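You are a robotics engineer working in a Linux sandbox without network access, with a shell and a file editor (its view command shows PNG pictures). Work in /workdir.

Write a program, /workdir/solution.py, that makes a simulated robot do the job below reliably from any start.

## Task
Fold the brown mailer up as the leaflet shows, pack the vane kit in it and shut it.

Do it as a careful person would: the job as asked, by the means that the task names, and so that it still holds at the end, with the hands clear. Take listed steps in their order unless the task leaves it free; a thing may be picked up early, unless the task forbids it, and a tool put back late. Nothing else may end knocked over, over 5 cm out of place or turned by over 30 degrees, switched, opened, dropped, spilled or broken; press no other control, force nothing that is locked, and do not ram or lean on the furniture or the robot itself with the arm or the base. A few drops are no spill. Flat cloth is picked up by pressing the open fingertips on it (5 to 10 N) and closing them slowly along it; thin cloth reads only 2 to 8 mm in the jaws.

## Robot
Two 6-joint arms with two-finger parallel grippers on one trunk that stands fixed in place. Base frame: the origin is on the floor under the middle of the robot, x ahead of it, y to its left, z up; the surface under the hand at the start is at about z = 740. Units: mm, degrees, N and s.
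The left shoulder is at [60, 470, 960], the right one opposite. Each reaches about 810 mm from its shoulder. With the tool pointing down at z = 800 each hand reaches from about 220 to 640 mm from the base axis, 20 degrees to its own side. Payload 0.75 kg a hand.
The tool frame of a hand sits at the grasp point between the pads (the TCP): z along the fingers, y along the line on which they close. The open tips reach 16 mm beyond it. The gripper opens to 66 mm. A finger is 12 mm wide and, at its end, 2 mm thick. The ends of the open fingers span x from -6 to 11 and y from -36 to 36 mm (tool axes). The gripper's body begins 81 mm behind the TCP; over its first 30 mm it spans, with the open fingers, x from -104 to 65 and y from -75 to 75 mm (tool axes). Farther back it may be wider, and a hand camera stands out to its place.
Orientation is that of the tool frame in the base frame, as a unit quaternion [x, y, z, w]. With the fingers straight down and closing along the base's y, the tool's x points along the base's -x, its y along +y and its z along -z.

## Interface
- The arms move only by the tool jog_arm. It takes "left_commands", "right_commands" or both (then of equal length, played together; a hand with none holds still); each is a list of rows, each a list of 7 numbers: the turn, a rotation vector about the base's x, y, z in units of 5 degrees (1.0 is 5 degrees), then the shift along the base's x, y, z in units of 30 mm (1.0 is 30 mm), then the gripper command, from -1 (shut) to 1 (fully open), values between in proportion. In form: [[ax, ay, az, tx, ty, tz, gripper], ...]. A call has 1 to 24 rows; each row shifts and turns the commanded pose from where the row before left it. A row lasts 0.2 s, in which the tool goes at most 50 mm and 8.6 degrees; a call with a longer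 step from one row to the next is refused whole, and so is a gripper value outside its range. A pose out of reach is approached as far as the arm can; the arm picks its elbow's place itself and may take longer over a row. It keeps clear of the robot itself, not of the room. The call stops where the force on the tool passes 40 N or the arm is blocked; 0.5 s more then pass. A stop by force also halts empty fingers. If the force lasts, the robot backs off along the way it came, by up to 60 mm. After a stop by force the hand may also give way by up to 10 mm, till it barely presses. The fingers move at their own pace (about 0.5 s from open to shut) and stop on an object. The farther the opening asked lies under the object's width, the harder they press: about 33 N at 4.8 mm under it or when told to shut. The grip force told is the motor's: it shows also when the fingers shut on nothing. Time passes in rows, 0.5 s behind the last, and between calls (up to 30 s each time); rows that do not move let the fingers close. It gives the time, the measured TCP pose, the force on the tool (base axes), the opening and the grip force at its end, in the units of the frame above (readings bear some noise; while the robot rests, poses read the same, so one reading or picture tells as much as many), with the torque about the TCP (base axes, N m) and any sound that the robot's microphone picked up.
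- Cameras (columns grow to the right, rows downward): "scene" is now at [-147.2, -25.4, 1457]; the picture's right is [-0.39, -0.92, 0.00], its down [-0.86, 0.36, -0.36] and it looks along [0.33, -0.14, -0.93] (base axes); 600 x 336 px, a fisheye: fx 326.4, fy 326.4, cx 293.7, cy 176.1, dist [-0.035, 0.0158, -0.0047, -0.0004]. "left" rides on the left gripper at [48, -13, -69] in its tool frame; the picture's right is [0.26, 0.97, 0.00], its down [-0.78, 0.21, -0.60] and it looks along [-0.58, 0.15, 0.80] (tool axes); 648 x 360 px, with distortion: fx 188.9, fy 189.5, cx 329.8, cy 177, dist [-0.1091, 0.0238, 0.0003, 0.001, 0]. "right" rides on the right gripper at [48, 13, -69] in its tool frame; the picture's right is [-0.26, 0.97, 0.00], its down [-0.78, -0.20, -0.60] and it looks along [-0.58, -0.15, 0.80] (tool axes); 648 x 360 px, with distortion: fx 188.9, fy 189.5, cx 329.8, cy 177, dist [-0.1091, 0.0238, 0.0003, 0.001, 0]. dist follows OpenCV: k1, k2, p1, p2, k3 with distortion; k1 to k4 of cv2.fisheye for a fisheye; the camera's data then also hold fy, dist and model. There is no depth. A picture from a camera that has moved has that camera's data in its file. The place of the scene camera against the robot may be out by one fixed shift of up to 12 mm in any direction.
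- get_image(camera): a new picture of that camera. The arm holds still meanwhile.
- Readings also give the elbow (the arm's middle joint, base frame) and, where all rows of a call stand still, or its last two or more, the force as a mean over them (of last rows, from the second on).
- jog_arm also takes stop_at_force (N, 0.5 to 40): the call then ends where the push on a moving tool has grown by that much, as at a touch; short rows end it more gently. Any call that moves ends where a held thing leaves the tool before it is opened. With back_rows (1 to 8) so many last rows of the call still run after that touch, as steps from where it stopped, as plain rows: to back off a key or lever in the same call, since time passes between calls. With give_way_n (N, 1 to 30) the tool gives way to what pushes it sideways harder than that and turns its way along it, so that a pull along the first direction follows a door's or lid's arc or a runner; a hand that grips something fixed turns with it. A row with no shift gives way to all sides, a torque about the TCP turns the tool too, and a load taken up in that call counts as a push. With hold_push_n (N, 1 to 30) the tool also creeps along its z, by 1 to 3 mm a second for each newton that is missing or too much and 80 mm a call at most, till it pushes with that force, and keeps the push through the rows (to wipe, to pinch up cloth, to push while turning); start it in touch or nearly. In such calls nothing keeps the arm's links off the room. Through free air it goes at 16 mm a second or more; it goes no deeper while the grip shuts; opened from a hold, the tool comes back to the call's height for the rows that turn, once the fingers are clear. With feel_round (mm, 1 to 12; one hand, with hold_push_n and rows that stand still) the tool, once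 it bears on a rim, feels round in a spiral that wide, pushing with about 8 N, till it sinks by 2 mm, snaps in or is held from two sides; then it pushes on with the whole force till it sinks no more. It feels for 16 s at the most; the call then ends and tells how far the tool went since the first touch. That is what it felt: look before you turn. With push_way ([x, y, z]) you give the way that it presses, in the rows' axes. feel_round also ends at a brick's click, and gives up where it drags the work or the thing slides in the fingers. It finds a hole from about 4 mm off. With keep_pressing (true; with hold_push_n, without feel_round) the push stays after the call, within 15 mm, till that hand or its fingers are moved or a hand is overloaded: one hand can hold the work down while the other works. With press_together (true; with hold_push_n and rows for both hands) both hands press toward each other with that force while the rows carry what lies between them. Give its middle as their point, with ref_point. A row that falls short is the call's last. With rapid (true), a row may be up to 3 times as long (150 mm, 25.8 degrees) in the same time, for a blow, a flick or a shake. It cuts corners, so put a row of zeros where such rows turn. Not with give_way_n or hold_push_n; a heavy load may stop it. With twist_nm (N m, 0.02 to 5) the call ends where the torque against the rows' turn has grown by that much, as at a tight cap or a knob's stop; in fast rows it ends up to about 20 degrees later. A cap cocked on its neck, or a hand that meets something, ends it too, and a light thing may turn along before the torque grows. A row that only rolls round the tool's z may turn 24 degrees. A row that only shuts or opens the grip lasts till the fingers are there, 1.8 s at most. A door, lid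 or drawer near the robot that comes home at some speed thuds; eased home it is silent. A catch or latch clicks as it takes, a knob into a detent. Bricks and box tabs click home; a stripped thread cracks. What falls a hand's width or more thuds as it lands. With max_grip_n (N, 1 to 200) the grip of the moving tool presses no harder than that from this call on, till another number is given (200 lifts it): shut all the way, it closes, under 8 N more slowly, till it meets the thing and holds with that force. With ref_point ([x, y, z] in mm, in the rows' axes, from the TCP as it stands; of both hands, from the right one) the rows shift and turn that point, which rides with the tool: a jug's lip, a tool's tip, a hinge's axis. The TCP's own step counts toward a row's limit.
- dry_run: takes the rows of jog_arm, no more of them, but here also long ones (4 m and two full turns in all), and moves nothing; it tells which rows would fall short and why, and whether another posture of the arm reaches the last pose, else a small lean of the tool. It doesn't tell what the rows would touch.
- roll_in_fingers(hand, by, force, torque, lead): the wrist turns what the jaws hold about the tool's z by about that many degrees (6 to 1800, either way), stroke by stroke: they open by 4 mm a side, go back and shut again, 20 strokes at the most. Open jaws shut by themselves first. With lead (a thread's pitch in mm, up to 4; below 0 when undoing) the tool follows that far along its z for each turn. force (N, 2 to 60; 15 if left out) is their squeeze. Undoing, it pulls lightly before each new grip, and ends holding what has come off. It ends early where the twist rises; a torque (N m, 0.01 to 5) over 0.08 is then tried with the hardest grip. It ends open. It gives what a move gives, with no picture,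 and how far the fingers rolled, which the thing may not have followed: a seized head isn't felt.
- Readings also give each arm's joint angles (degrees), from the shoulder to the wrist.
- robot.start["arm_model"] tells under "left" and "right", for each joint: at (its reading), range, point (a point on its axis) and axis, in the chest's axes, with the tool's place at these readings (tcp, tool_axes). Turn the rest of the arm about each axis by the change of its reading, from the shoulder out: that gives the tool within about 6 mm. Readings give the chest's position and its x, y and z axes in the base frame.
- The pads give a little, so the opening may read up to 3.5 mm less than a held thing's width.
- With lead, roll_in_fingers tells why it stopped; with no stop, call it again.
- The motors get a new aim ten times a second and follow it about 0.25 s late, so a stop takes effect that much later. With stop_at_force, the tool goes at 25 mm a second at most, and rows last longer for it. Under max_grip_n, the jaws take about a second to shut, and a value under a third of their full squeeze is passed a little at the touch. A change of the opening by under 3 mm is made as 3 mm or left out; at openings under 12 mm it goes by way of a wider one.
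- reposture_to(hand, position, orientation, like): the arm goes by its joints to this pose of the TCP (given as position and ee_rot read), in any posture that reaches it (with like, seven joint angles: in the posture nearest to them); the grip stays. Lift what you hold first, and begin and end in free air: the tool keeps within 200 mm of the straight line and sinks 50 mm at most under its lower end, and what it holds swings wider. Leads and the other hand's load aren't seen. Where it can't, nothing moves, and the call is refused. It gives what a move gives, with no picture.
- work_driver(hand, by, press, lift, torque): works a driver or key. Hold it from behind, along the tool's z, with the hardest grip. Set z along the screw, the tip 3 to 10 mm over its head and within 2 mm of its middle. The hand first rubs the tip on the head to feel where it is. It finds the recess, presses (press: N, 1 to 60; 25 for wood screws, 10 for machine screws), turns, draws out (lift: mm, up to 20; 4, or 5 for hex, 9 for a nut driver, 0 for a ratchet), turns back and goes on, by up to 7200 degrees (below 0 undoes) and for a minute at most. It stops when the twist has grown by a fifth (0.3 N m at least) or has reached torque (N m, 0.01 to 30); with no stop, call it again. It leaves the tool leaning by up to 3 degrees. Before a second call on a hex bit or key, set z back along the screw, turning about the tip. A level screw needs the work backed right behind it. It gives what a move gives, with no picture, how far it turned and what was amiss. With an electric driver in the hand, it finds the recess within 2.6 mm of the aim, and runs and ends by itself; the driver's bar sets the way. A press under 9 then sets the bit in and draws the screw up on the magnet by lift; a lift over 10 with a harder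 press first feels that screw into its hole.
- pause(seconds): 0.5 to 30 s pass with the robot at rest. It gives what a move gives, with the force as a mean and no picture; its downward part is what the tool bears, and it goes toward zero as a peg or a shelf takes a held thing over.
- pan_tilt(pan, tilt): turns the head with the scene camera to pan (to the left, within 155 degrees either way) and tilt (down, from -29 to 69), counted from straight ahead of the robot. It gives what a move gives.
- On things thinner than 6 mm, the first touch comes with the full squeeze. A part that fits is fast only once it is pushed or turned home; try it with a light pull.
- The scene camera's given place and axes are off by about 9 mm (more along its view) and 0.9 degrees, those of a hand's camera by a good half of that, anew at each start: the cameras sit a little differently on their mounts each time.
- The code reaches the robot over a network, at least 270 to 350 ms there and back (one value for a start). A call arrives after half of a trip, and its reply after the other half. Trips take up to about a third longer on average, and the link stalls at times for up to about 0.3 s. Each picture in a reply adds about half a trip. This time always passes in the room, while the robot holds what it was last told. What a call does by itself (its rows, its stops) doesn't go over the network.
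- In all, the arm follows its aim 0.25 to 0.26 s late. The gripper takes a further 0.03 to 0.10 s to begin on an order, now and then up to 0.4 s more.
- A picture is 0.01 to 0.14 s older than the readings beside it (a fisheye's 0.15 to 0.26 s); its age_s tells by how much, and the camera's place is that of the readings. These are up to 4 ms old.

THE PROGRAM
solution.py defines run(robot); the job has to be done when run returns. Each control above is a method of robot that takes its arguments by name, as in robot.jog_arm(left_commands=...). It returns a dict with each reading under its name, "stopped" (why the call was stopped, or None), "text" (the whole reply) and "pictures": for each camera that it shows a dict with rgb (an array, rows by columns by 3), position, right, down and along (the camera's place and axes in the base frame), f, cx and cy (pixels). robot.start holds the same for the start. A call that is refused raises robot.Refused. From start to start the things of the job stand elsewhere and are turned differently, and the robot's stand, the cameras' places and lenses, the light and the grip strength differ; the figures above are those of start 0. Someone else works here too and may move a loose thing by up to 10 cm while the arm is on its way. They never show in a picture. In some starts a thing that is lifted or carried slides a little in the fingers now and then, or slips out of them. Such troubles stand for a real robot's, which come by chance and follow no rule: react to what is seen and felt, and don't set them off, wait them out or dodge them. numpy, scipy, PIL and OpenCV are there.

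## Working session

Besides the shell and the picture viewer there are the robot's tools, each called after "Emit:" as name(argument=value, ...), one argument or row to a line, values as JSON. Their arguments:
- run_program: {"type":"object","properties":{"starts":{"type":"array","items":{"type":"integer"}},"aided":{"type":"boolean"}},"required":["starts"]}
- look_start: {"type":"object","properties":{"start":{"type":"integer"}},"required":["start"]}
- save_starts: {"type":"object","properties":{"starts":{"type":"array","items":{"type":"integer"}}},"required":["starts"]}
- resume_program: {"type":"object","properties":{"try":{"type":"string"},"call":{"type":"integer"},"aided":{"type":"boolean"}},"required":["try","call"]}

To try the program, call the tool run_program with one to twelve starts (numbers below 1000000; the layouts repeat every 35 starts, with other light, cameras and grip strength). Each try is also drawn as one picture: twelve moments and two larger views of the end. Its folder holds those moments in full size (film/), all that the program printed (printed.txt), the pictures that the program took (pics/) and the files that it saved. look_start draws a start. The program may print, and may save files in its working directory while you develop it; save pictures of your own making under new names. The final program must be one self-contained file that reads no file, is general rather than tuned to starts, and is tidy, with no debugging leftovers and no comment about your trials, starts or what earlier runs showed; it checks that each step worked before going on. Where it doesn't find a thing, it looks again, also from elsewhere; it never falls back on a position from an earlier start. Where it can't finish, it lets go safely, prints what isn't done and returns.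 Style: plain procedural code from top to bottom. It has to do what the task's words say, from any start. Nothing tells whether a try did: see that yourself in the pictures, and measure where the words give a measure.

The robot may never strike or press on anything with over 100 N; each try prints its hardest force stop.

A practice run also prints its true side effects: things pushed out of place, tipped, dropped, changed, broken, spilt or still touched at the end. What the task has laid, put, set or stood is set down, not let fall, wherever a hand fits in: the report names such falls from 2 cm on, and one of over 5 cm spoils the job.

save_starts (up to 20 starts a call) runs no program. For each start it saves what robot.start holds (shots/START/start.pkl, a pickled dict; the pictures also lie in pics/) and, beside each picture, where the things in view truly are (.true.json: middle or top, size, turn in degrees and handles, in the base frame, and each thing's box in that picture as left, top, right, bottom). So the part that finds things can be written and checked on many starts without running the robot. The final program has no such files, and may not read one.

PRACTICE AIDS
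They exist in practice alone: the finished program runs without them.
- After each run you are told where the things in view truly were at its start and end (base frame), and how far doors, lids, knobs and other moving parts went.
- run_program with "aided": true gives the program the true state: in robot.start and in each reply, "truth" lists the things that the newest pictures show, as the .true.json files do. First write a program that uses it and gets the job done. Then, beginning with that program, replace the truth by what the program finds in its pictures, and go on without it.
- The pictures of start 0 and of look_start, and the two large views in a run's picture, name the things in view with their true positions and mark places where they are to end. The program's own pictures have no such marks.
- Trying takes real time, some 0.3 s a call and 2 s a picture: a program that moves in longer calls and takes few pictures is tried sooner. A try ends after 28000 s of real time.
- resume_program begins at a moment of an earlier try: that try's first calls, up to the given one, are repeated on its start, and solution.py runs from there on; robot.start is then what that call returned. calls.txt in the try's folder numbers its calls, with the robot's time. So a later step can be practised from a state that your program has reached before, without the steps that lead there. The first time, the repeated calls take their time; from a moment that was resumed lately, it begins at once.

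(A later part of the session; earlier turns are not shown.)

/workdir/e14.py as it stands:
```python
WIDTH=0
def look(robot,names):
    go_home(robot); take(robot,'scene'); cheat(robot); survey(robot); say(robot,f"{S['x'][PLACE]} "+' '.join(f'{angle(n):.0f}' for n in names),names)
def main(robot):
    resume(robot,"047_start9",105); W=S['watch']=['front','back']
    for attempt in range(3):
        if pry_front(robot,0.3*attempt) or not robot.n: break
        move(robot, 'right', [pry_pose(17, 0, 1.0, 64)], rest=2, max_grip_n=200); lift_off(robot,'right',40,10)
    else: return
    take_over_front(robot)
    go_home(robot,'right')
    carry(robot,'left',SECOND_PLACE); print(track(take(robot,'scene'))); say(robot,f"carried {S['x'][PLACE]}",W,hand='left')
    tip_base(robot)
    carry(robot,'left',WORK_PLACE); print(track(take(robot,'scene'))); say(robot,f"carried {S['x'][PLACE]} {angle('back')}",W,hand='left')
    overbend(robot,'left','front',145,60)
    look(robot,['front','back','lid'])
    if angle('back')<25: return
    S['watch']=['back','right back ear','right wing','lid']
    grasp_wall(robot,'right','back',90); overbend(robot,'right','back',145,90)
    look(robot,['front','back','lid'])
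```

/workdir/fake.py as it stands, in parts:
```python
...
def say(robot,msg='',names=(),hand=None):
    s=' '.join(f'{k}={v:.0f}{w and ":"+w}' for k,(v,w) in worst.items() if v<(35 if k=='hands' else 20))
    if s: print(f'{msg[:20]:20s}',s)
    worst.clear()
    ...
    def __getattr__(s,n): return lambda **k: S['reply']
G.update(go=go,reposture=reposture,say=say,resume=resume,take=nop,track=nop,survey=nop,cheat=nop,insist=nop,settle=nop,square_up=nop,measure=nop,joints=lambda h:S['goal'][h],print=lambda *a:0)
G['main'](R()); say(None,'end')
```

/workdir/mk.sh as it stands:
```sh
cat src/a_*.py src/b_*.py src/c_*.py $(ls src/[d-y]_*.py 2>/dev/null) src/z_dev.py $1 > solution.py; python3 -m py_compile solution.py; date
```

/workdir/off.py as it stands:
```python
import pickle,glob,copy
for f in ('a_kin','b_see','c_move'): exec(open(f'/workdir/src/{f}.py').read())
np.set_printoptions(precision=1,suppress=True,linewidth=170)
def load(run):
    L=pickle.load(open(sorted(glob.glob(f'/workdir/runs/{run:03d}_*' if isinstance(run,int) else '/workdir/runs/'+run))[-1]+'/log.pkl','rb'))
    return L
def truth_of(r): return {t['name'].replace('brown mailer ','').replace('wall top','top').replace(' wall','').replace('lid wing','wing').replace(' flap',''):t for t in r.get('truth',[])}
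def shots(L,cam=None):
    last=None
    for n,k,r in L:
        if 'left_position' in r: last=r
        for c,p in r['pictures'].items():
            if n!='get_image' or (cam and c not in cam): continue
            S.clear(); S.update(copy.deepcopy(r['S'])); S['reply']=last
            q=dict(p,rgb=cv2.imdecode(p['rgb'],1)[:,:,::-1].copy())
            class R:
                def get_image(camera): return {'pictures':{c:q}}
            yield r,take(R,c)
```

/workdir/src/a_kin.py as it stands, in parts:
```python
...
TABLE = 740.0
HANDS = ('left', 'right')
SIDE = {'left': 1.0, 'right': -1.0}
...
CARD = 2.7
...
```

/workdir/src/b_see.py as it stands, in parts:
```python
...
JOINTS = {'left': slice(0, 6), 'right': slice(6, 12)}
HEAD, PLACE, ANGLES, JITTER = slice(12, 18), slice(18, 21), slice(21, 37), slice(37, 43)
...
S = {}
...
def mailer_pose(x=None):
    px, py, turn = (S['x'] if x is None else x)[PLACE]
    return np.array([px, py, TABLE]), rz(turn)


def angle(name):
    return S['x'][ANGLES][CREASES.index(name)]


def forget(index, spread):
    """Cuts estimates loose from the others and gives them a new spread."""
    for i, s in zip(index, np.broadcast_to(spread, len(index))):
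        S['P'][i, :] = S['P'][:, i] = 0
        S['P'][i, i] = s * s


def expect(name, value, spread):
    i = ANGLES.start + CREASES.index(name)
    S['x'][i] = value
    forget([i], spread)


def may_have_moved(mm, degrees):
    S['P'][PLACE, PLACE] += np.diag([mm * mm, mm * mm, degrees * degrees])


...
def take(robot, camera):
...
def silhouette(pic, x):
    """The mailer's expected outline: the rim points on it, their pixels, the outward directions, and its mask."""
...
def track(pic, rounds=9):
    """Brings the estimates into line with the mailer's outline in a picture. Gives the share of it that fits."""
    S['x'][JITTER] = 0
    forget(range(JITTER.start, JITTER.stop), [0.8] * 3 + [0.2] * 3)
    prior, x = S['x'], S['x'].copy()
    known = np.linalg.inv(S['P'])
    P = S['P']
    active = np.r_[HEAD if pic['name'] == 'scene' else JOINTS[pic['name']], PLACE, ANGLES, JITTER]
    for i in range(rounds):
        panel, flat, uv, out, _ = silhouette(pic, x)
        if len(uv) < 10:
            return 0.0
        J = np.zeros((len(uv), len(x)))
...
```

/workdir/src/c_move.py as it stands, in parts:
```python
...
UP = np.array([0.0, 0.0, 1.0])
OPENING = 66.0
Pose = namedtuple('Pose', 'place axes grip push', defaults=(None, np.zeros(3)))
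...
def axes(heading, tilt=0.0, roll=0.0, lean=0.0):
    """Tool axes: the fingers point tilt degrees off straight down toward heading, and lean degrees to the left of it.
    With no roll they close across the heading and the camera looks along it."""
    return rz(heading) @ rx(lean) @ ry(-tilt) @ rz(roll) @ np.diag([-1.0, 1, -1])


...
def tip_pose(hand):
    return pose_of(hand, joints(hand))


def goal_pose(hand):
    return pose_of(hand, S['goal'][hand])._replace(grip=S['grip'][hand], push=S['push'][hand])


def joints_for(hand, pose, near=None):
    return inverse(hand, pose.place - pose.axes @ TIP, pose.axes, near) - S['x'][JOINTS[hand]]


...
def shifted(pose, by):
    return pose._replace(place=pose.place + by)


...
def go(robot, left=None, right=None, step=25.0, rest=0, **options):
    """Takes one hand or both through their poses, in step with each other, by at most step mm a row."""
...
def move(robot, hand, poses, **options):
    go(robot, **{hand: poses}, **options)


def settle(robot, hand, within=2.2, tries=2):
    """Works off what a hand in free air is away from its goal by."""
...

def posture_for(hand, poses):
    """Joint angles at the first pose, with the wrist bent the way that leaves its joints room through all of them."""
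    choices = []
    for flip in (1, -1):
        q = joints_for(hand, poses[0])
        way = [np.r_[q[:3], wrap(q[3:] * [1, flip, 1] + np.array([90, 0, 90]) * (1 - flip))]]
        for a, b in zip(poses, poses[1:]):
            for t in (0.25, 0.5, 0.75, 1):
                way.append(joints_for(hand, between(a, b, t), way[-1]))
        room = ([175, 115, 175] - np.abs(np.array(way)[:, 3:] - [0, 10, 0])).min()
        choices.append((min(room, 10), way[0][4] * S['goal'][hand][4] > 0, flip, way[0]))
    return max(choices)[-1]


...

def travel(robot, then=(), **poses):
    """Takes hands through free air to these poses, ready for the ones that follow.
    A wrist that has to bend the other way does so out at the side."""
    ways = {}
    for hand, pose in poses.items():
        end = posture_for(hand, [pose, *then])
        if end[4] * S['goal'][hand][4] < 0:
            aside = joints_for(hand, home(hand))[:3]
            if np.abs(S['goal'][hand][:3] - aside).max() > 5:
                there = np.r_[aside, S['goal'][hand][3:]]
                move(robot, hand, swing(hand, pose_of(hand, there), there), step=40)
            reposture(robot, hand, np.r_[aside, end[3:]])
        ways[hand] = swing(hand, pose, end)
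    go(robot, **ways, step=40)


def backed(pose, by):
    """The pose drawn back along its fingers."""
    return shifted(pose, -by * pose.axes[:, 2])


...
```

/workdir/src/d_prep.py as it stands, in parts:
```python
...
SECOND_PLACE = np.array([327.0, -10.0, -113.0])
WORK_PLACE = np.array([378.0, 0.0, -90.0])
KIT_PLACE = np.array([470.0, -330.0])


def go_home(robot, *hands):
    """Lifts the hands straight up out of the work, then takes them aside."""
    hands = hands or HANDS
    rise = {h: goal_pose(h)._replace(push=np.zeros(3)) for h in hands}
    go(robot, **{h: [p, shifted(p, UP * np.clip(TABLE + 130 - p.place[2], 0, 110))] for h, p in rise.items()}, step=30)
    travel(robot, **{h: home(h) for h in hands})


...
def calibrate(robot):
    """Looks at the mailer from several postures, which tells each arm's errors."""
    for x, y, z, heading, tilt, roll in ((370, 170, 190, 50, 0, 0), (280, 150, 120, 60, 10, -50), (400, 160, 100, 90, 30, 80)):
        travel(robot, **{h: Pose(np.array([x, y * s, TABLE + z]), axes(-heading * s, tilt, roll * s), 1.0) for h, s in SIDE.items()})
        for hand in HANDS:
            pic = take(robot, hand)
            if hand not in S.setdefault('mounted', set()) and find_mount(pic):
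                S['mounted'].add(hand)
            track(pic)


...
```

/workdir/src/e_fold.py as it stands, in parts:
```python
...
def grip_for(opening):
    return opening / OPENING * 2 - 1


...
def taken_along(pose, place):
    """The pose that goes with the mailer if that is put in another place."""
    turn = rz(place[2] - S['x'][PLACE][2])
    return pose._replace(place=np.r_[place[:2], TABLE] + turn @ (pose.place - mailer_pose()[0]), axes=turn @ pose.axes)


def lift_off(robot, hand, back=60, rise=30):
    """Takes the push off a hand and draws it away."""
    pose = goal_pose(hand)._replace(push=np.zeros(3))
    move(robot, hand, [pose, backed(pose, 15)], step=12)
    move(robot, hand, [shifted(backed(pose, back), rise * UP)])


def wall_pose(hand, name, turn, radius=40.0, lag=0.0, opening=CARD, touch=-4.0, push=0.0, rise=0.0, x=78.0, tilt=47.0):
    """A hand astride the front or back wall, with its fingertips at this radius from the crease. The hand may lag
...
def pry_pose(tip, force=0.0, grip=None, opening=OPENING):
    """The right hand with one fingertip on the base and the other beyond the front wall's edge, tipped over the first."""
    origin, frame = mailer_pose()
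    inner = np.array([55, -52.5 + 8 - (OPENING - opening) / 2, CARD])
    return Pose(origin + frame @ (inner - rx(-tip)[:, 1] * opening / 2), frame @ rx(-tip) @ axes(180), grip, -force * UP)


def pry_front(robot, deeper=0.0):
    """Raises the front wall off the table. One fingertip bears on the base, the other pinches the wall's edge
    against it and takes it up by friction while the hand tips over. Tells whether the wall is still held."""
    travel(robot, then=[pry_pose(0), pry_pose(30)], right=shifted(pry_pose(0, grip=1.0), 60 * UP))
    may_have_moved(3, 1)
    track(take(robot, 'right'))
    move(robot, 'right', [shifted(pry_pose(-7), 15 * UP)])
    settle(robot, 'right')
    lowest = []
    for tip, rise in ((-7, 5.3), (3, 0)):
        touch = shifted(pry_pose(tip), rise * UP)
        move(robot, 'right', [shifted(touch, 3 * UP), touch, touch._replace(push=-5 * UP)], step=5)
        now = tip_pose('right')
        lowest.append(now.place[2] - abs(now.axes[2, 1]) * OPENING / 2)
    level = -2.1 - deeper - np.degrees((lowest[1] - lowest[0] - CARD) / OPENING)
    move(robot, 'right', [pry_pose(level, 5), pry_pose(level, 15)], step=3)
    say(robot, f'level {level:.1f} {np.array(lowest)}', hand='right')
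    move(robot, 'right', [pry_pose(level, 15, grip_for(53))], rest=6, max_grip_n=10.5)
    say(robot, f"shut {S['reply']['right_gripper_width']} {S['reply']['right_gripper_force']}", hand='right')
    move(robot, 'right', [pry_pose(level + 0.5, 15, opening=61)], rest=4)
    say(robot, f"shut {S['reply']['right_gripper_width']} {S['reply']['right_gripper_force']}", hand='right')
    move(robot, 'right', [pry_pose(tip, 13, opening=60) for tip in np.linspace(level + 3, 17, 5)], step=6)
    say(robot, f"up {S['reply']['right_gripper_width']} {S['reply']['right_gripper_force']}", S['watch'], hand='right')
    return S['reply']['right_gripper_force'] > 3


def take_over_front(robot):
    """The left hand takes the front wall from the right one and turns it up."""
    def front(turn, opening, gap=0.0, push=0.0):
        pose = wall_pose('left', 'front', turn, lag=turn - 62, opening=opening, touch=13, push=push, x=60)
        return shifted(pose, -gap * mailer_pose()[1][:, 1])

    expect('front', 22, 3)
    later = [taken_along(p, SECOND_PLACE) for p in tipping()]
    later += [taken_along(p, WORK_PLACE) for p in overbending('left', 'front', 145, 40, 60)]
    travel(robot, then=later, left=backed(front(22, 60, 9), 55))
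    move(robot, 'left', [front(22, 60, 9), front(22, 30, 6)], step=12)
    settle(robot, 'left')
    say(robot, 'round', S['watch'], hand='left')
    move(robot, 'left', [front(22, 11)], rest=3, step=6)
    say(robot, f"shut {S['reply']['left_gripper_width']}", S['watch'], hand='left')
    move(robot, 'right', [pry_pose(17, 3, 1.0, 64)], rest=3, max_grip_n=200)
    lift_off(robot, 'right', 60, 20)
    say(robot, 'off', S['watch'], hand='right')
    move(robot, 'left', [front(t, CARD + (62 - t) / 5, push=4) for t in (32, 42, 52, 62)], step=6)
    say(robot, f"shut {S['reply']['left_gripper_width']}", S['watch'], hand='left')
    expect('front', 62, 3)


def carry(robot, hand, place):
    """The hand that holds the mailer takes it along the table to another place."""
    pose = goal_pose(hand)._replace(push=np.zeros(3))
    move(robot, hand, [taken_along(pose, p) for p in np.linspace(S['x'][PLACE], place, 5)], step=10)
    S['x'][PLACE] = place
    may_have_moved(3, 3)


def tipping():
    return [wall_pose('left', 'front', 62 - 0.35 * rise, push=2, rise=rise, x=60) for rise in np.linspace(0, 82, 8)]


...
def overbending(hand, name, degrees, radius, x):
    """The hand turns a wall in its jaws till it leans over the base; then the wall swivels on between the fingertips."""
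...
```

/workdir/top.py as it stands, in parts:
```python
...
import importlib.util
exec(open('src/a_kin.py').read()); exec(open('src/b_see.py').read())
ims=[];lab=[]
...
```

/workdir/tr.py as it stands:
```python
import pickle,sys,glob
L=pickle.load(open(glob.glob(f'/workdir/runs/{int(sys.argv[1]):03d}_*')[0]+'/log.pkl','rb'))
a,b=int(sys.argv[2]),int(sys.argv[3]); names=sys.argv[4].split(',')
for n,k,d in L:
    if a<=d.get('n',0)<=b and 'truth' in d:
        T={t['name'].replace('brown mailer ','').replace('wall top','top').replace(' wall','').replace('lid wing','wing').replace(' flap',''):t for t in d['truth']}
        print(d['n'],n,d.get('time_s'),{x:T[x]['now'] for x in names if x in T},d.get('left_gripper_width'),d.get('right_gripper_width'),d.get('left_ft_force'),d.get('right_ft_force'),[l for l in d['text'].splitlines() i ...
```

```bash
cd /workdir && python3 - <<'E'
s=open('src/b_see.py').read()
s=s.replace("""    forget(range(JITTER.start, JITTER.stop), [0.8] * 3 + [0.2] * 3)
""","""    forget(range(JITTER.start, JITTER.stop), [0.6] * 3 + [0.2] * 3)
    if pic['name'] in HANDS:
        S['P'][JOINTS[pic['name']], JOINTS[pic['name']]] += np.eye(6) * 0.07**2
""")
open('src/b_see.py','w').write(s)
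s=open('src/c_move.py').read()
s=s.replace('''def travel(robot, then=(), **poses):''','''def travel(robot, then=(), wrist=0, **poses):''')
s=s.replace("end = posture_for(hand, [pose, *then])","end = posture_for(hand, [pose, *then], wrist)")
s=s.replace("def posture_for(hand, poses):","def posture_for(hand, poses, wrist=0):").replace("for flip in (1, -1):\n        q = joints_for(hand, poses[0])","for flip in [wrist] if wrist else (1, -1):\n        q = joints_for(hand, poses[0])")
open('src/c_move.py','w').write(s)
s=open('src/d_prep.py').read()
s=s.replace("""    for x, y, z, heading, tilt, roll in ((370, 170, 190, 50, 0, 0), (280, 150, 120, 60, 10, -50), (400, 160, 100, 90, 30, 80)):
        travel(robot, **{h: Pose(np.array([x, y * s, TABLE + z]), axes(-heading * s, tilt, roll * s), 1.0) for h, s in SIDE.items()})
""","""    for x, y, z, heading, tilt, roll, wrist in VIEWS:
        travel(robot, wrist=wrist,
               **{h: Pose(np.array([x, y * s, TABLE + z]), axes(-heading * s, tilt, roll * s), 1.0) for h, s in SIDE.items()})
""")
s=s.replace("KIT_PLACE = np.array([470.0, -330.0])\n","""KIT_PLACE = np.array([470.0, -330.0])
VIEWS = ((370, 170, 190, 50, 0, 0, 1), (280, 150, 120, 60, 10, -50, 1), (400, 160, 100, 90, 30, 80, 1),
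         (330, 140, 90, 110, 45, 0, -1), (420, 150, 110, 100, 25, -20, -1))
""")
open('src/d_prep.py','w').write(s)
s=open('src/e_fold.py').read()
a=s.index("    travel(robot, then=later"); b=s.index("    say(robot, f\"shut {S['reply']['left_gripper_width']}\", S['watch'], hand='left')\n    move(robot, 'right', [pry_pose(17")
s=s[:a]+'''    travel(robot, then=later, left=backed(front(22, 38, 9), 55))
    holding = pry_pose(17, 3, 1.0, 64)
    may_have_moved(4, 2)
    print(track(take(robot, 'left')), S['x'][PLACE], angle('front'))
    move(robot, 'left', [backed(front(22, 38, 9), 40), front(22, 38, 9)], step=12)
    settle(robot, 'left')
    say(robot, 'round', S['watch'], hand='left')
    move(robot, 'left', [front(22, 14, 2), front(22, 11)], rest=2, step=3)
'''+s[b:]
s=s.replace("move(robot, 'right', [pry_pose(17, 3, 1.0, 64)], rest=3, max_grip_n=200)","move(robot, 'right', [holding], rest=3, max_grip_n=200)")
open('src/e_fold.py','w').write(s)
s=open('e14.py').read()
s=s.replace("""W=S['watch']=['front','back']
""","""W=S['watch']=['front','back']
    calibrate(robot); say(robot,f"cal {S['x'][:12]} {S['x'][PLACE]}"); go_home(robot)
""")
open('e14.py','w').write(s)
s=open('fake.py').read()
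s=s.replace("G.update(go=go,","G.update(find_mount=nop,go=go,")
open('fake.py','w').write(s)
E
python3 fake.py e14.py "[352,-3,-143]"; sh mk.sh e14.py
```

```text
   reposture left [-31.  -6. 111. 118. -52. -55.]
   reposture right [  31.   -6.  111. -118.  -52.   55.]
   reposture left [-31.  -6. 111.   0.  75.  -1.]
   reposture right [ 31.  -6. 111.   0.  75.   1.]
level -2.1 [740. 743 r.chest=3:rail
shut 53.0 0.1        r.chest=8:rail
shut 53.0 0.1        r.chest=9:rail
up 53.0 0.1          r.chest=12:rail
   reposture left [-31.  -6. 111. 119. -65.  -9.]
round                l.table=16:cam
shut 0.0             l.table=10:cam
shut 0.0             l.table=17:cam
up                   l.joint=17:[ -35   53   52  129  -88 -106]
down                 l.joint=17:[ -35   53   52  129  -88 -106] r.box=6:cam/right outer
carried [378.   0. - l.chest=6:rail
0.0 0.0              l.table=20:cam l.box=16:rail/left back ear
   reposture left [-31.  -6. 111.   0.  75.  -1.]
   reposture right [  31.   -6.  111. -124.  -84.  107.]
round                r.table=18:rail
shut 0.0             r.table=18:rail
0.0 0.1              r.table=20:cam
   reposture right [ 31.  -6. 111.   0.  75.   1.]
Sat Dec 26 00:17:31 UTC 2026
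```

Emit:
resume_program(
  try="047_start9",
  call=105,
  aided=true,
)

```text
start 9: the program ran to its end; ended at 362 s after 78 calls; force stops 0; side effects: none; picture: runs/050_start9/film.png
truly, at the start (base frame, mm): brown mailer middle [349.0, 27.0, 741.0], turned -67.0 degrees; vane kit middle [481.0, -197.0, 753.0], turned -141.0 degrees; brown mailer inside top [352.0, 29.0, 743.0], turned -67.0 degrees; brown mailer right front ear middle [319.0, -102.0, 741.0], turned to -0.0 degrees (shut 90.0, open 0.0); brown mailer left outer wall middle [304.0, 133.0, 741.0], turned to -0.0 degrees (shut 90.0, open 0.0); brown mailer left wall top middle [292.0, 160.0, 741.0], turned to 0.0 degrees (shut 90.0, open 0.0); brown mailer left back ear middle [378.0, 156.0, 741.0], turned to 0.0 degrees (shut 90.0, open 0.0); brown mailer left inner wall middle [281.0, 187.0, 741.0], turned to 0.0 degrees (shut 90.0, open 0.0); brown mailer right wall top middle [405.0, -106.0, 741.0], turned to 0.0 degrees (shut 90.0, open 0.0); brown mailer right inner wall middle [416.0, -133.0, 741.0], turned to 0.0 degrees (shut 90.0, open 0.0); brown mailer right outer wall middle [393.0, -79.0, 741.0], turned to -0.0 degrees (shut 90.0, open 0.0); brown mailer left front ear middle [235.0, 96.0, 741.0], turned to -0.0 degrees (shut 90.0, open 0.0); brown mailer back wall middle [422.0, 58.0, 741.0], turned to -0.0 degrees (shut 90.0, open 0.0); brown mailer front wall middle [276.0, -4.0, 741.0], turned to 0.0 degrees (shut 90.0, open 0.0); brown mailer left lid wing middle [456.0, 177.0, 741.0], turned to 0.0 degrees (shut 90.0, open 0.0); brown mailer right back ear middle [462.0, -42.0, 741.0], turned to 0.0 degrees (shut 90.0, open 0.0)
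truly, at the end (base frame, mm): brown mailer middle [354.0, -12.0, 742.0], turned -147.0 degrees; vane kit middle [476.0, -335.0, 753.0], turned -155.0 degrees; brown mailer inside top [356.0, -16.0, 743.0], turned -147.0 degrees; brown mailer right lid wing middle [358.0, -197.0, 742.0], turned to 0.2 degrees (shut 90.0, open 0.0); brown mailer right back ear middle [305.0, -136.0, 742.0], turned to 0.2 degrees (shut 90.0, open 0.0); brown mailer tuck flap middle [478.0, -206.0, 742.0], turned to 0.2 degrees (shut 90.0, open 0.0); brown mailer lid middle [438.0, -144.0, 742.0], turned to 0.0 degrees (shut 90.0, open 0.0); brown mailer left front ear middle [403.0, 111.0, 744.0], turned to 0.0 degrees (shut 90.0, open 0.0); brown mailer right inner wall middle [207.0, -106.0, 742.0], turned to 0.1 degrees (shut 90.0, open 0.0); brown mailer back wall middle [397.0, -79.0, 742.0], turned to -0.0 degrees (shut 90.0, open 0.0); brown mailer right wall top middle [232.0, -90.0, 742.0], turned to -0.1 degrees (shut 90.0, open 0.0); brown mailer front wall middle [312.0, 54.0, 744.0], turned to 5.7 degrees (shut 90.0, open 0.0); brown mailer right outer wall middle [257.0, -74.0, 742.0], turned to 0.5 degrees (shut 90.0, open 0.0); brown mailer left wall top middle [476.0, 66.0, 742.0], turned to -0.2 degrees (shut 90.0, open 0.0); brown mailer left inner wall middle [501.0, 82.0, 742.0], turned to 0.2 degrees (shut 90.0, open 0.0); brown mailer left outer wall middle [451.0, 50.0, 742.0], turned to 0.6 degrees (shut 90.0, open 0.0)
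truly, parts that move: brown mailer right front ear turns from 90 (shut) to 0 (open) degrees: -0 at the start, -0 to 0.1 on the way, 0.1 at the end; brown mailer left outer wall turns from 90 (shut) to 0 (open) degrees: -0 at the start, -0 to 0.6 on the way, 0.6 at the end; brown mailer left wall top turns from 90 (shut) to 0 (open) degrees: 0 at the start, -0.2 to 0 on the way, -0.2 at the end; brown mailer left back ear turns from 90 (shut) to 0 (open) degrees: 0 at the start, 0 to 0.1 on the way, 0.1 at the end; brown mailer left inner wall turns from 90 (shut) to 0 (open) degrees: 0 at the start, 0 to 0.2 on the way, 0.2 at the end; brown mailer right wall top turns from 90 (shut) to 0 (open) degrees: 0 at the start, -0.1 to 0 on the way, -0.1 at the end; brown mailer right inner wall turns from 90 (shut) to 0 (open) degrees: 0 at the start, 0 to 0.1 on the way, 0.1 at the end; brown mailer right outer wall turns from 90 (shut) to 0 (open) degrees: -0 at the start, -0 to 0.5 on the way, 0.5 at the end
[0.2, 1.0, 26.1]
[138] shut 61.2 8.7  M351,-2,-143,0 tip[ 55.6 -76.9   1. ] lag[ 0.6  0.6 -0.8] F[3.8, 6.3, 16.2]
[139] up 59.8 9.2 front=22 back=-0 M351,-2,-143,0 tip[ 55.  -75.   11.7] lag[0.  1.2 0.2] F[3.6, 6.0, 17.1]
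0.84688995215311 [ 350.8    2.5 -143.3] 17.140229254933914
[143] round front=7 back=-0 M351,-3,-143,0 tip[-61.9 -88.2  17.3] lag[-1.9  0.  -0.1] F[-3.2, 1.3, 1.0]
[144] shut 0.0 front=5 back=0 M352,-10,-148,0 tip[-61.9 -90.1  12.7] lag[-1.9  1.1  1.7] F[-1.9, 1.7, 2.2]
[147] off front=5 back=0 M353,-12,-147,0 tip[ 56.6 -51.8  83. ] lag[ 0.6 -0.1 -6.4] F[0.1, 0.7, -2.2]
[148] shut 0.0 front=6 back=0 M353,-12,-147,0 tip[-59.6 -76.2  26.1] lag[  0.4  -4.9 -10.6] F[-1.3, 1.5, -2.4]
0.08832807570977919
[152] carried [ 327.  -10. -113.] front=6 back=0 M353,-12,-147,0 tip[-59.9 -70.4  36.1] lag[ 0.1  0.9 -0.5] F[1.6, -2.3, -3.8]
[155] held front=6 back=0 M354,-11,-147,0 tip[52.6 69.9  6.6] lag[-2.4 -0.1  1.9] F[-5.5, -5.9, 17.4]
[157] up front=6 back=0 M354,-10,-147,0 tip[-62.3  54.1 134.4] lag[-2.3 -0.9 -7.1] F[-3.3, 1.9, 0.8]
[163] down front=6 back=0 M354,-12,-147,0 tip[-59.2 -71.5  34.9] lag[ 0.8 -0.2 -1.7] F[1.4, -0.5, 1.1]
0.11396011396011396
[165] carried [378.   0. -90.] 42.0 front=6 back=0 M354,-12,-147,0 tip[-59.5 -72.   37. ] lag[ 0.5 -0.7  0.3] F[-0.8, 2.8, 1.8]
[166] upright 0.0 front=6 back=0 M354,-12,-147,0 tip[-64.1 -56.   30.3] lag[ -4.1  -3.5 -11.1] F[-3.3, 1.0, 2.4]
[167] 0.0 front=5 back=-0 M354,-12,-147,5 tip[-66.2 -45.3   8.7] lag[ -6.2  -7.3 -17.7] F[-2.5, 2.4, 3.8]
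[168] 0.0 23.4 front=5 back=-0 M354,-12,-147,5 tip[-64.9 -41.    8.4] lag[ -4.9  -7.6 -15.1] F[-2.9, 2.3, 8.7]
[169] 0.0 24.0 front=5 back=-0 M354,-12,-147,5 tip[-62.7 -36.6   7.9] lag[ -2.7  -7.9 -12. ] F[-5.7, 3.6, 15.2]
[170] 0.0 24.2 front=5 back=-0 M354,-12,-147,5 tip[-61.1 -33.9   8. ] lag[-1.1 -9.3 -7.9] F[-9.8, 5.1, 22.1]
[171] insist [-3.2  5.7 -8.4] 0.0 front=5 back=-0 M354,-12,-147,5 tip[-61.1 -33.9   8. ] lag[-1.1 -9.3 -7.9] F[-3.7, -1.2, 15.5]
[172] insist [-6.4 11.5 -1.1] 0.0 front=5 back=-0 M354,-12,-147,5 tip[-63.4 -33.1   8. ] lag[-3.4 -8.4 -8. ] F[0.7, -3.0, 8.3]
[173] held front=5 back=-0 M354,-12,-147,5 tip[-64.2 -33.2   8.2] lag[-4.2 -8.6 -7.8] F[-0.8, -1.9, 6.4]
[174] back front=6 back=-0 M354,-12,-147,0 tip[-59.2 -53.4  28.1] lag[ 0.8  0.4 -2.2] F[2.7, -1.9, -3.5]
[175] open front=6 back=-0 M354,-12,-147,0 tip[-58.6 -38.4  32. ] lag[ 1.4 -0.3  1.1] F[-2.5, 2.4, 2.4]
[183] [ 355.3  -12.7 -148. ] 6 0 0 front=6 back=-0 lid=0 M354,-12,-147,0
```

```bash
cd /workdir && python3 tr.py 50 136 146 "front,back"; cat > ov.py <<'E'
import sys
from off import *
L=load(int(sys.argv[1])); ns=[int(a) for a in sys.argv[2].split(',')]; ims=[]
for r,pic in shots(L):
    if r['n'] in ns:
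        im=cv2.imdecode(r['pictures'][pic['name']]['rgb'],1); k=2 if len(ns)<3 else 1
        im=cv2.resize(im,None,fx=k,fy=k,interpolation=cv2.INTER_CUBIC)
        for x,col in ((S['x'],(0,0,255)),(r['after']['x'],(0,200,0))):
            for u in silhouette(pic,x)[2]: cv2.circle(im,tuple(np.round((u+.5)*k-.5).astype(int).tolist()),k-1,col,-1)
        M=np.zeros((360*k,648*k,3),np.uint8); M[:im.shape[0],:im.shape[1]]=im; ims.append(M)
if len(ims)>2:
    ims+=[ims[0]*0]*(len(ims)%2); ims=[np.hstack(ims[i:i+2]) for i in range(0,len(ims),2)]
cv2.imwrite('v/m.png',np.vstack(ims))
E
python3 ov.py 50 142
```

```text
136 jog_arm 242.1 {'front': 0.2, 'back': -0.0} 66.1 66.1 [1.9, -1.3, -0.9] [-1.0, -4.9, 21.6] []
137 jog_arm 254.2 {'front': 0.1, 'back': -0.0} 66.1 61.2 [1.0, -0.4, -0.2] [0.2, 1.0, 26.1] []
138 jog_arm 256.2 {'front': 0.4, 'back': -0.0} 66.1 61.2 [1.1, -0.2, -0.4] [3.8, 6.3, 16.2] []
139 jog_arm 258.1 {'front': 21.7, 'back': -0.0} 66.1 59.8 [0.8, -0.2, -0.4] [3.6, 6.0, 17.1] []
140 reposture_to 262.1 {'front': 6.7, 'back': 0.0} 66.1 53.5 [0.1, -0.6, -1.9] [1.6, -1.6, 12.0] []
141 jog_arm 265.0 {'front': 6.7, 'back': 0.0} 38.1 51.8 [-3.3, 1.1, 1.7] [2.0, 3.8, 13.3] []
142 get_image None {'front': 6.7, 'back': 0.0} None None None None []
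143 jog_arm 267.9 {'front': 6.7, 'back': -0.0} 38.1 51.8 [-3.2, 1.3, 1.0] [1.3, 2.9, 11.8] []
144 jog_arm 270.0 {'front': 4.8, 'back': 0.1} 0.0 52.1 [-1.9, 1.7, 2.2] [2.2, 1.4, 12.7] []
145 jog_arm 272.1 {'front': 5.2, 'back': 0.1} 0.0 65.5 [-0.6, 0.6, 3.1] [-1.2, 0.4, 2.0] []
146 jog_arm 273.6 {'front': 5.2, 'back': 0.1} 0.0 65.8 [-1.3, 0.7, 2.5] [1.6, 4.3, -3.2] []
```

View /workdir/v/m.png

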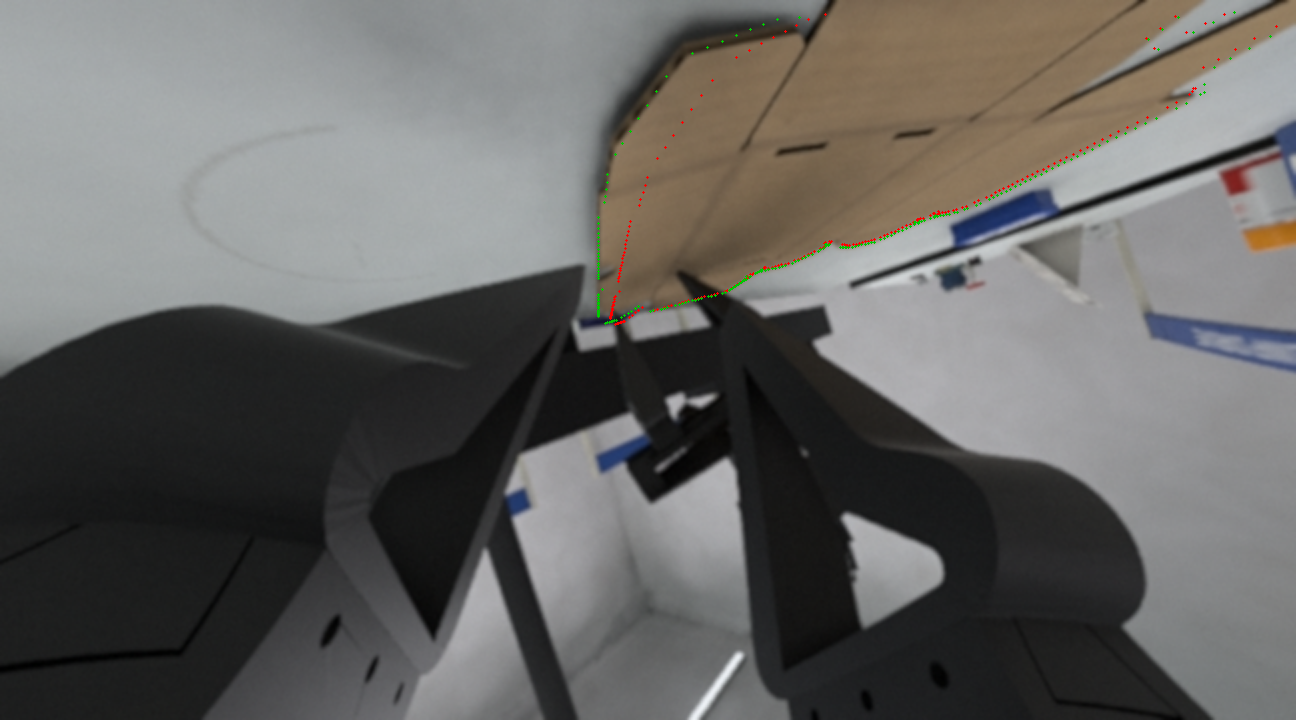

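```bash
cd /workdir && python3 - <<'E'
s=open('src/e_fold.py').read()
a=s.index('def pry_front('); b=s.index('def carry(')
s=s[:a]+'''def catch_pose(turn, opening, gap=0.0, push=0.0):
    """The left hand with its outer finger under the front wall's edge."""
    pose = wall_pose('left', 'front', turn, lag=turn - 62, opening=opening, touch=13, push=push, x=60)
    return shifted(pose, -gap * mailer_pose()[1][:, 1])


def pry_front(robot, deeper=0.0):
    """Raises the front wall off the table. One right fingertip bears on the base, the other pinches the wall's edge
    against it and takes it up by friction while the hand tips over. The left hand waits beside it, catches the wall
    and turns it up. Tells whether it has the wall."""
    later = [taken_along(p, SECOND_PLACE) for p in tipping()]
    later += [taken_along(p, WORK_PLACE) for p in overbending('left', 'front', 145, 40, 60)]
    travel(robot, then=later, left=backed(catch_pose(22, 40, 11), 55))
    travel(robot, then=[pry_pose(0), pry_pose(30)], right=shifted(pry_pose(0, grip=1.0), 60 * UP))
    may_have_moved(3, 1)
    for hand in HANDS:
        print(track(take(robot, hand)), S['x'][PLACE], angle('front'))
    go(robot, right=[shifted(pry_pose(-7), 15 * UP)], left=[catch_pose(22, 40, 11)], step=15)
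    for hand in HANDS:
        settle(robot, hand)
    lowest = []
    for tip, rise in ((-7, 5.3), (3, 0)):
        touch = shifted(pry_pose(tip), rise * UP)
        move(robot, 'right', [shifted(touch, 3 * UP), touch, touch._replace(push=-5 * UP)], step=5)
        now = tip_pose('right')
        lowest.append(now.place[2] - abs(now.axes[2, 1]) * OPENING / 2)
    level = -2.1 - deeper - np.degrees((lowest[1] - lowest[0] - CARD) / OPENING)
    move(robot, 'right', [pry_pose(level, 5), pry_pose(level, 15)], step=3)
    say(robot, f'level {level:.1f} {np.array(lowest)}', hand='right')
    move(robot, 'right', [pry_pose(level, 15, grip_for(53))], rest=1, max_grip_n=10.5)
    say(robot, f"shut {S['reply']['right_gripper_width']} {S['reply']['right_gripper_force']}", hand='right')
    move(robot, 'right', [pry_pose(level + 0.5, 15, opening=61)] + [pry_pose(tip, 13, opening=60) for tip in np.linspace(level + 1, 16, 5)], step=6)
    say(robot, f"up {S['reply']['right_gripper_width']} {S['reply']['right_gripper_force']}", S['watch'], hand='right')
    move(robot, 'left', [catch_pose(21, 16, 3), catch_pose(21, 11)], rest=1, step=5)
    say(robot, f"shut {S['reply']['left_gripper_width']} {S['reply']['right_gripper_width']}", S['watch'], hand='left')
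    move(robot, 'right', [pry_pose(16, 3, 1.0, 64)], rest=2, max_grip_n=200)
    lift_off(robot, 'right', 60, 20)
    say(robot, f"off {S['reply']['left_gripper_width']}", S['watch'], hand='left')
    if S['reply']['left_gripper_width'] > 2:
        move(robot, 'left', [catch_pose(t, CARD + (62 - t) / 5, push=4) for t in (32, 42, 52, 62)], step=6)
        say(robot, f"shut {S['reply']['left_gripper_width']}", S['watch'], hand='left')
        if 1 < S['reply']['left_gripper_width'] < 6:
            expect('front', 62, 3)
            return True
    move(robot, 'left', [goal_pose('left')._replace(grip=grip_for(20))])
    lift_off(robot, 'left', 50, 0)
    expect('front', 5, 4)
    may_have_moved(8, 4)
    return False


'''+s[b:]
open('src/e_fold.py','w').write(s)
s=open('e14.py').read()
s=s.replace("""    calibrate(robot); say(robot,f"cal {S['x'][:12]} {S['x'][PLACE]}"); go_home(robot)
""","").replace('"047_start9",105','"050_start9",CALL').replace("""        move(robot, 'right', [pry_pose(17, 0, 1.0, 64)], rest=2, max_grip_n=200); lift_off(robot,'right',40,10)
""","").replace("    take_over_front(robot)\n","")
open('e14.py','w').write(s)
E
sed -n 120,134p runs/050_start9/calls.txt | cut -c1-100; head -3 runs/050_start9/printed.txt
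```

```text
120 210.4 s get_image
121 211.2 s get_image
122 213.6 s jog_arm
123 214.0 s get_image
124 214.8 s get_image
125 216.7 s jog_arm
126 218.8 s jog_arm
127 223.1 s reposture_to
128 225.2 s jog_arm
129 229.4 s reposture_to
130 230.8 s jog_arm
131 234.1 s jog_arm
132 234.4 s get_image
133 236.3 s jog_arm
134 238.0 s jog_arm
[124] cal [ 0.2 -0.4  0.8 -0.2 -1.6 -3.5 -1.8  0.1 -0.3  3.6  1.8  0.3] [ 352.9   -2.7 -144.2]  M352,-3,-143,0
[136] level -2.2 [739.8 742.6]  M352,-3,-143,0 tip[ 55.4 -76.9   1. ] lag[ 0.4  0.6 -0.5] F[-1.0, -4.9, 21.6]
[137] shut 61.2 9.3  M351,-2,-143,0 tip[ 55.5 -76.9   0.9] lag[ 0.5  0.5 -0.6] F[0.2, 1.0, 26.1]
```

```bash
cd /workdir && sed -i 's/CALL/130/' e14.py && WIDTH=3 sed -i 's/^WIDTH=0/WIDTH=2.5/' e14.py && python3 fake.py e14.py "[352,-3,-143]"; sh mk.sh e14.py
```

```text
   reposture left [-31.  -6. 111. 119. -65.  -9.]
level -2.1 [740. 743 l.table=16:cam r.chest=3:rail hands=27:d405/d405
shut 53.0 0.1        r.chest=8:rail
up 53.0 0.1          r.chest=9:rail
shut 2.5 53.0        l.table=9:cam
shut 2.5             l.table=17:cam
up                   l.joint=17:[ -35   53   52  129  -88 -106]
down                 l.joint=17:[ -35   53   52  129  -88 -106] r.box=6:cam/right outer
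carried [378.   0. - l.chest=6:rail
2.5 0.0              l.table=20:cam l.box=16:rail/left back ear
   reposture left [-31.  -6. 111.   0.  75.  -1.]
   reposture right [  31.   -6.  111. -124.  -84.  107.]
round                r.table=18:rail
shut 2.5             r.table=18:rail
2.5 0.1              r.table=20:cam
   reposture right [ 31.  -6. 111.   0.  75.   1.]
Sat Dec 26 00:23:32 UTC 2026
```

Emit:
resume_program(
  try="050_start9",
  call=130,
  aided=true,
)

```text
start 9: the program ran to its end; ended at 447 s after 93 calls; force stops 0; side effects: none; picture: runs/051_start9/film.png
truly, at the start (base frame, mm): brown mailer middle [349.0, 27.0, 741.0], turned -67.0 degrees; vane kit middle [481.0, -197.0, 753.0], turned -141.0 degrees; brown mailer inside top [352.0, 29.0, 743.0], turned -67.0 degrees; brown mailer right front ear middle [319.0, -102.0, 741.0], turned to -0.0 degrees (shut 90.0, open 0.0); brown mailer left outer wall middle [304.0, 133.0, 741.0], turned to -0.0 degrees (shut 90.0, open 0.0); brown mailer left wall top middle [292.0, 160.0, 741.0], turned to 0.0 degrees (shut 90.0, open 0.0); brown mailer left back ear middle [378.0, 156.0, 741.0], turned to 0.0 degrees (shut 90.0, open 0.0); brown mailer left inner wall middle [281.0, 187.0, 741.0], turned to 0.0 degrees (shut 90.0, open 0.0); brown mailer right wall top middle [405.0, -106.0, 741.0], turned to 0.0 degrees (shut 90.0, open 0.0); brown mailer right inner wall middle [416.0, -133.0, 741.0], turned to 0.0 degrees (shut 90.0, open 0.0); brown mailer right outer wall middle [393.0, -79.0, 741.0], turned to -0.0 degrees (shut 90.0, open 0.0); brown mailer left front ear middle [235.0, 96.0, 741.0], turned to -0.0 degrees (shut 90.0, open 0.0); brown mailer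 back wall middle [422.0, 58.0, 741.0], turned to -0.0 degrees (shut 90.0, open 0.0); brown mailer front wall middle [276.0, -4.0, 741.0], turned to 0.0 degrees (shut 90.0, open 0.0); brown mailer left lid wing middle [456.0, 177.0, 741.0], turned to 0.0 degrees (shut 90.0, open 0.0); brown mailer right back ear middle [462.0, -42.0, 741.0], turned to 0.0 degrees (shut 90.0, open 0.0)
truly, at the end (base frame, mm): brown mailer middle [379.0, -3.0, 741.0], turned -95.0 degrees; vane kit middle [476.0, -335.0, 753.0], turned -155.0 degrees; brown mailer inside top [382.0, -4.0, 743.0], turned -95.0 degrees; brown mailer right lid wing middle [444.0, -105.0, 844.0], turned to 0.1 degrees (shut 90.0, open 0.0); brown mailer right inner wall middle [364.0, -177.0, 742.0], turned to 0.1 degrees (shut 90.0, open 0.0); brown mailer left inner wall middle [393.0, 170.0, 742.0], turned to 0.2 degrees (shut 90.0, open 0.0); brown mailer right wall top middle [367.0, -148.0, 742.0], turned to 0.4 degrees (shut 90.0, open 0.0); brown mailer left lid wing middle [460.0, 86.0, 844.0], turned to 0.2 degrees (shut 90.0, open 0.0); brown mailer right front ear middle [313.0, -106.0, 766.0], turned to -5.1 degrees (shut 90.0, open 0.0); brown mailer left front ear middle [331.0, 109.0, 766.0], turned to -5.1 degrees (shut 90.0, open 0.0); brown mailer left wall top middle [390.0, 141.0, 742.0], turned to -0.2 degrees (shut 90.0, open 0.0); brown mailer right back ear middle [427.0, -115.0, 766.0], turned to -0.7 degrees (shut 90.0, open 0.0); brown mailer right outer wall middle [369.0, -118.0, 741.0], turned to -0.0 degrees (shut 90.0, open 0.0); brown mailer left outer wall middle [388.0, 111.0, 742.0], turned to 0.2 degrees (shut 90.0, open 0.0); brown mailer left back ear middle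 [445.0, 99.0, 766.0], turned to -1.4 degrees (shut 90.0, open 0.0); brown mailer tuck flap middle [467.0, -11.0, 915.0], turned to 0.1 degrees (shut 90.0, open 0.0)
truly, parts that move: brown mailer right front ear turns from 90 (shut) to 0 (open) degrees: -0 at the start, -17.1 to 0.2 on the way, -5.1 at the end; brown mailer left outer wall turns from 90 (shut) to 0 (open) degrees: -0 at the start, -0 to 0.6 on the way, 0.2 at the end; brown mailer left wall top turns from 90 (shut) to 0 (open) degrees: 0 at the start, -0.2 to 0 on the way, -0.2 at the end; brown mailer left back ear turns from 90 (shut) to 0 (open) degrees: 0 at the start, -1.6 to 0.3 on the way, -1.4 at the end; brown mailer left inner wall turns from 90 (shut) to 0 (open) degrees: 0 at the start, 0 to 0.2 on the way, 0.2 at the end; brown mailer right wall top turns from 90 (shut) to 0 (open) degrees: 0 at the start, -0.1 to 0.4 on the way, 0.4 at the end; brown mailer right inner wall turns from 90 (shut) to 0 (open) degrees: 0 at the start, 0 to 0.1 on the way, 0.1 at the end; brown mailer right outer wall turns from 90 (shut) to 0 (open) degrees: -0 at the start, -0 to 2.5 on the way, -0 at the end
 -0.5 -0.9] F[-1.3, -2.3, 20.3]
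[185] 6.3 17.1 front=141 back=36 M380,-4,-90,0 tip[-59.3 -17.9  27.3] lag[ 0.7 -2.8  1.5] F[-2.4, 0.6, 23.3]
[186] insist [  0.6  -1.  -17.1] 6.6 front=142 back=36 M380,-4,-90,0 tip[-59.4 -17.4  26.7] lag[ 0.6 -2.2  1. ] F[-3.0, 0.8, 24.7]
[186] insist [  0.6  -1.  -17.1] 6.6 front=142 back=36 M380,-4,-90,0 tip[-59.4 -17.4  26.7] lag[ 0.6 -2.2  1. ] F[-3.0, 0.8, 24.7]
[187] held front=144 back=36 M380,-4,-90,0 tip[-59.7 -16.3  25.2] lag[ 0.3 -1.1 -0.5] F[-1.3, 1.0, 22.4]
[188] back front=86 back=35 M379,-6,-90,1 tip[-58.9 -53.   44.6] lag[ 1.1  1.4 -0.1] F[2.9, -2.4, -2.3]
[189] open front=86 back=35 M379,-6,-90,0 tip[-59.7 -39.4  45.3] lag[ 0.3 -0.6 -0.1] F[-2.7, 2.5, 1.3]
[197] [381.3  -4.3 -91.6] 86 35 0 front=86 back=35 lid=0 M380,-5,-91,0
0.9205020920502092
[203] round back=35 right back ear=0 right wing=0 lid=0 M380,-5,-91,0 tip[89.  86.1 22.2] lag[-1.  -0.1 -0.7] F[-3.5, -2.7, 1.8]
[204] shut 3.1 back=44 right back ear=-4 right wing=1 lid=1 M387,-1,-92,0 tip[86.6 86.4 28.2] lag[-3.4  0.2  5.2] F[-3.9, -2.0, 7.5]
[206] upright 2.1 back=89 right back ear=-1 right wing=1 lid=1 M382,-5,-93,0 tip[91.5 54.6 39.6] lag[ 1.5  2.1 -1.7] F[6.1, 3.4, 8.5]
[207] 2.1 back=121 right back ear=-2 right wing=1 lid=1 M382,-5,-92,0 tip[91.5 33.  33.7] lag[ 1.5 -0.4 -0.8] F[-2.3, -1.6, 18.0]
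[208] 3.1 17.8 back=128 right back ear=1 right wing=-1 lid=1 M382,-5,-92,0 tip[91.3 29.  30.4] lag[ 1.3  0.9 -0.7] F[2.6, 1.2, 18.1]
[209] 3.8 17.9 back=132 right back ear=0 right wing=-4 lid=-1 M382,-5,-92,0 tip[91.2 27.1 28.8] lag[1.2 4.1 1.9] F[4.5, 2.3, 17.2]
[210] 5.2 18.1 back=136 right back ear=-0 right wing=-6 lid=-2 M382,-5,-92,0 tip[91.3 25.2 26.6] lag[1.3 6.7 4.3] F[6.7, 3.1, 20.9]
[211] insist [  4.7   5.6 -20.8] 5.2 back=136 right back ear=-0 right wing=-6 lid=-2 M382,-5,-92,0 tip[91.3 25.3 26.6] lag[1.3 6.8 4.3] F[4.2, -1.2, 24.0]
[212] insist [  6.9   8.1 -19.3] 5.2 back=136 right back ear=-0 right wing=-6 lid=-2 M382,-5,-92,0 tip[91.3 25.2 26.6] lag[1.3 6.7 4.3] F[2.1, -2.7, 22.6]
[213] held back=136 right back ear=-0 right wing=-6 lid=-2 M382,-5,-92,0 tip[91.1 25.4 26.4] lag[1.1 6.9 4.1] F[-2.9, -7.8, 28.0]
[214] back back=86 right back ear=-0 right wing=-1 lid=-1 M383,-4,-92,1 tip[90.9 54.8 40.1] lag[0.9 0.6 0.5] F[-3.5, -1.3, 1.0]
[215] open back=79 right back ear=-1 right wing=0 lid=-1 M379,-3,-95,0 tip[93.1 35.3 28.8] lag[  3.1  -3.2 -11.5] F[3.7, 1.7, -3.2]
[223] [380.2  -2.6 -95.4] 85 80 -1 front=85 back=79 lid=-1 M379,-3,-95,0
```

```bash
cd /workdir && head -22 runs/051_start9/printed.txt; ls runs/051_start9/film | head -20
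```

```text
0.9135802469135802 [ 351.6   -3.3 -144.2] 0.001928138601374909
0.956140350877193 [ 352.6   -3.9 -144. ] -0.0004853642233247824
[139] level -2.1 [740.  742.7]  M352,-3,-143,0 tip[ 55.3 -77.3   1.3] lag[ 0.3  0.2 -0.2] F[-0.7, -3.2, 26.1]
[140] shut 60.5 9.3  M351,-1,-144,0 tip[ 55.2 -77.7   1.2] lag[ 0.2 -0.2 -0.3] F[0.6, 0.8, 26.6]
[141] up 54.2 0.1 front=0 back=0 M351,-1,-144,0 tip[ 54.9 -73.   10.1] lag[-0.1  3.3 -0.8] F[3.4, 4.9, 16.1]
[142] shut 0.0 54.2 front=0 back=0 M351,-1,-144,0 tip[-59.7 -90.8   9.5] lag[ 0.3  0.7 -0.7] F[-1.8, 1.3, 1.8]
[145] off 0.0 front=0 back=0 M351,-4,-143,0 tip[-60.4 -90.    9.4] lag[-0.4  1.5 -0.8] F[-1.9, 0.8, 1.3]
0.9300411522633745 [ 350.9   -0.2 -143.8] 2.3454984117192894
0.9567099567099567 [ 350.8   -1.3 -143.8] 1.4421549208400641
[156] level -2.4 [740.8 743.5]  M350,-2,-143,0 tip[ 56.1 -77.1   2.3] lag[1.1 0.3 0.9] F[-1.0, -7.4, 23.6]
[157] shut 59.5 8.1  M348,-1,-145,0 tip[ 55.9 -79.2   1.8] lag[ 0.9 -1.7  0.5] F[-1.9, -3.6, 23.6]
[158] up 58.4 9.2 front=20 back=-0 M348,-1,-145,0 tip[ 55.7 -77.4  11.8] lag[ 0.7 -1.   0.8] F[2.3, 6.6, 14.1]
[159] shut 13.3 54.2 front=21 back=0 M350,-3,-145,0 tip[-59.7 -88.8  15.4] lag[0.3 2.7 5.2] F[-6.2, 4.8, 10.1]
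[162] off 12.6 front=22 back=-0 M351,-5,-145,0 tip[-59.6 -87.4  16.3] lag[0.4 4.1 6.1] F[-4.3, 2.6, 10.2]
[163] shut 2.8 front=57 back=0 M352,-5,-144,0 tip[-59.1 -71.5  38.2] lag[ 0.9 -0.2  1.5] F[-3.3, 1.1, 1.4]
0.9527272727272728
[167] carried [ 325.7  -10.7 -114.3] front=58 back=1 M331,-14,-114,1 tip[-58.3 -67.7  40.4] lag[1.3 4.  3.7] F[2.6, -1.7, -1.8]
[170] held front=58 back=1 M331,-14,-114,1 tip[53.3 69.6  7.4] lag[-1.7 -0.4  2.7] F[-4.1, -5.5, 16.2]
[172] up front=46 back=72 M367,-28,-114,72 tip[-61.6  51.7 139.7] lag[-1.6 -3.3 -1.8] F[-4.3, 4.5, 5.6]
[178] down front=59 back=36 M330,-14,-114,0 tip[-60.1 -68.   39.2] lag[-0.1  3.2  2.6] F[-1.3, 1.8, 8.0]
0.9005524861878453
[180] carried [378.9  -3.1 -90.7] 38.33432126063889 front=59 back=36 M379,-4,-91,1 tip[-60.  -72.9  40.4] lag[2.1 0.1 3.7] F[-1.2, 2.9, 2.3]
00_180s.png
01_203s.png
02_229s.png
03_242s.png
04_273s.png
05_307s.png
06_332s.png
07_369s.png
08_386s.png
09_407s.png
10_446s.png
11_447s.png
```

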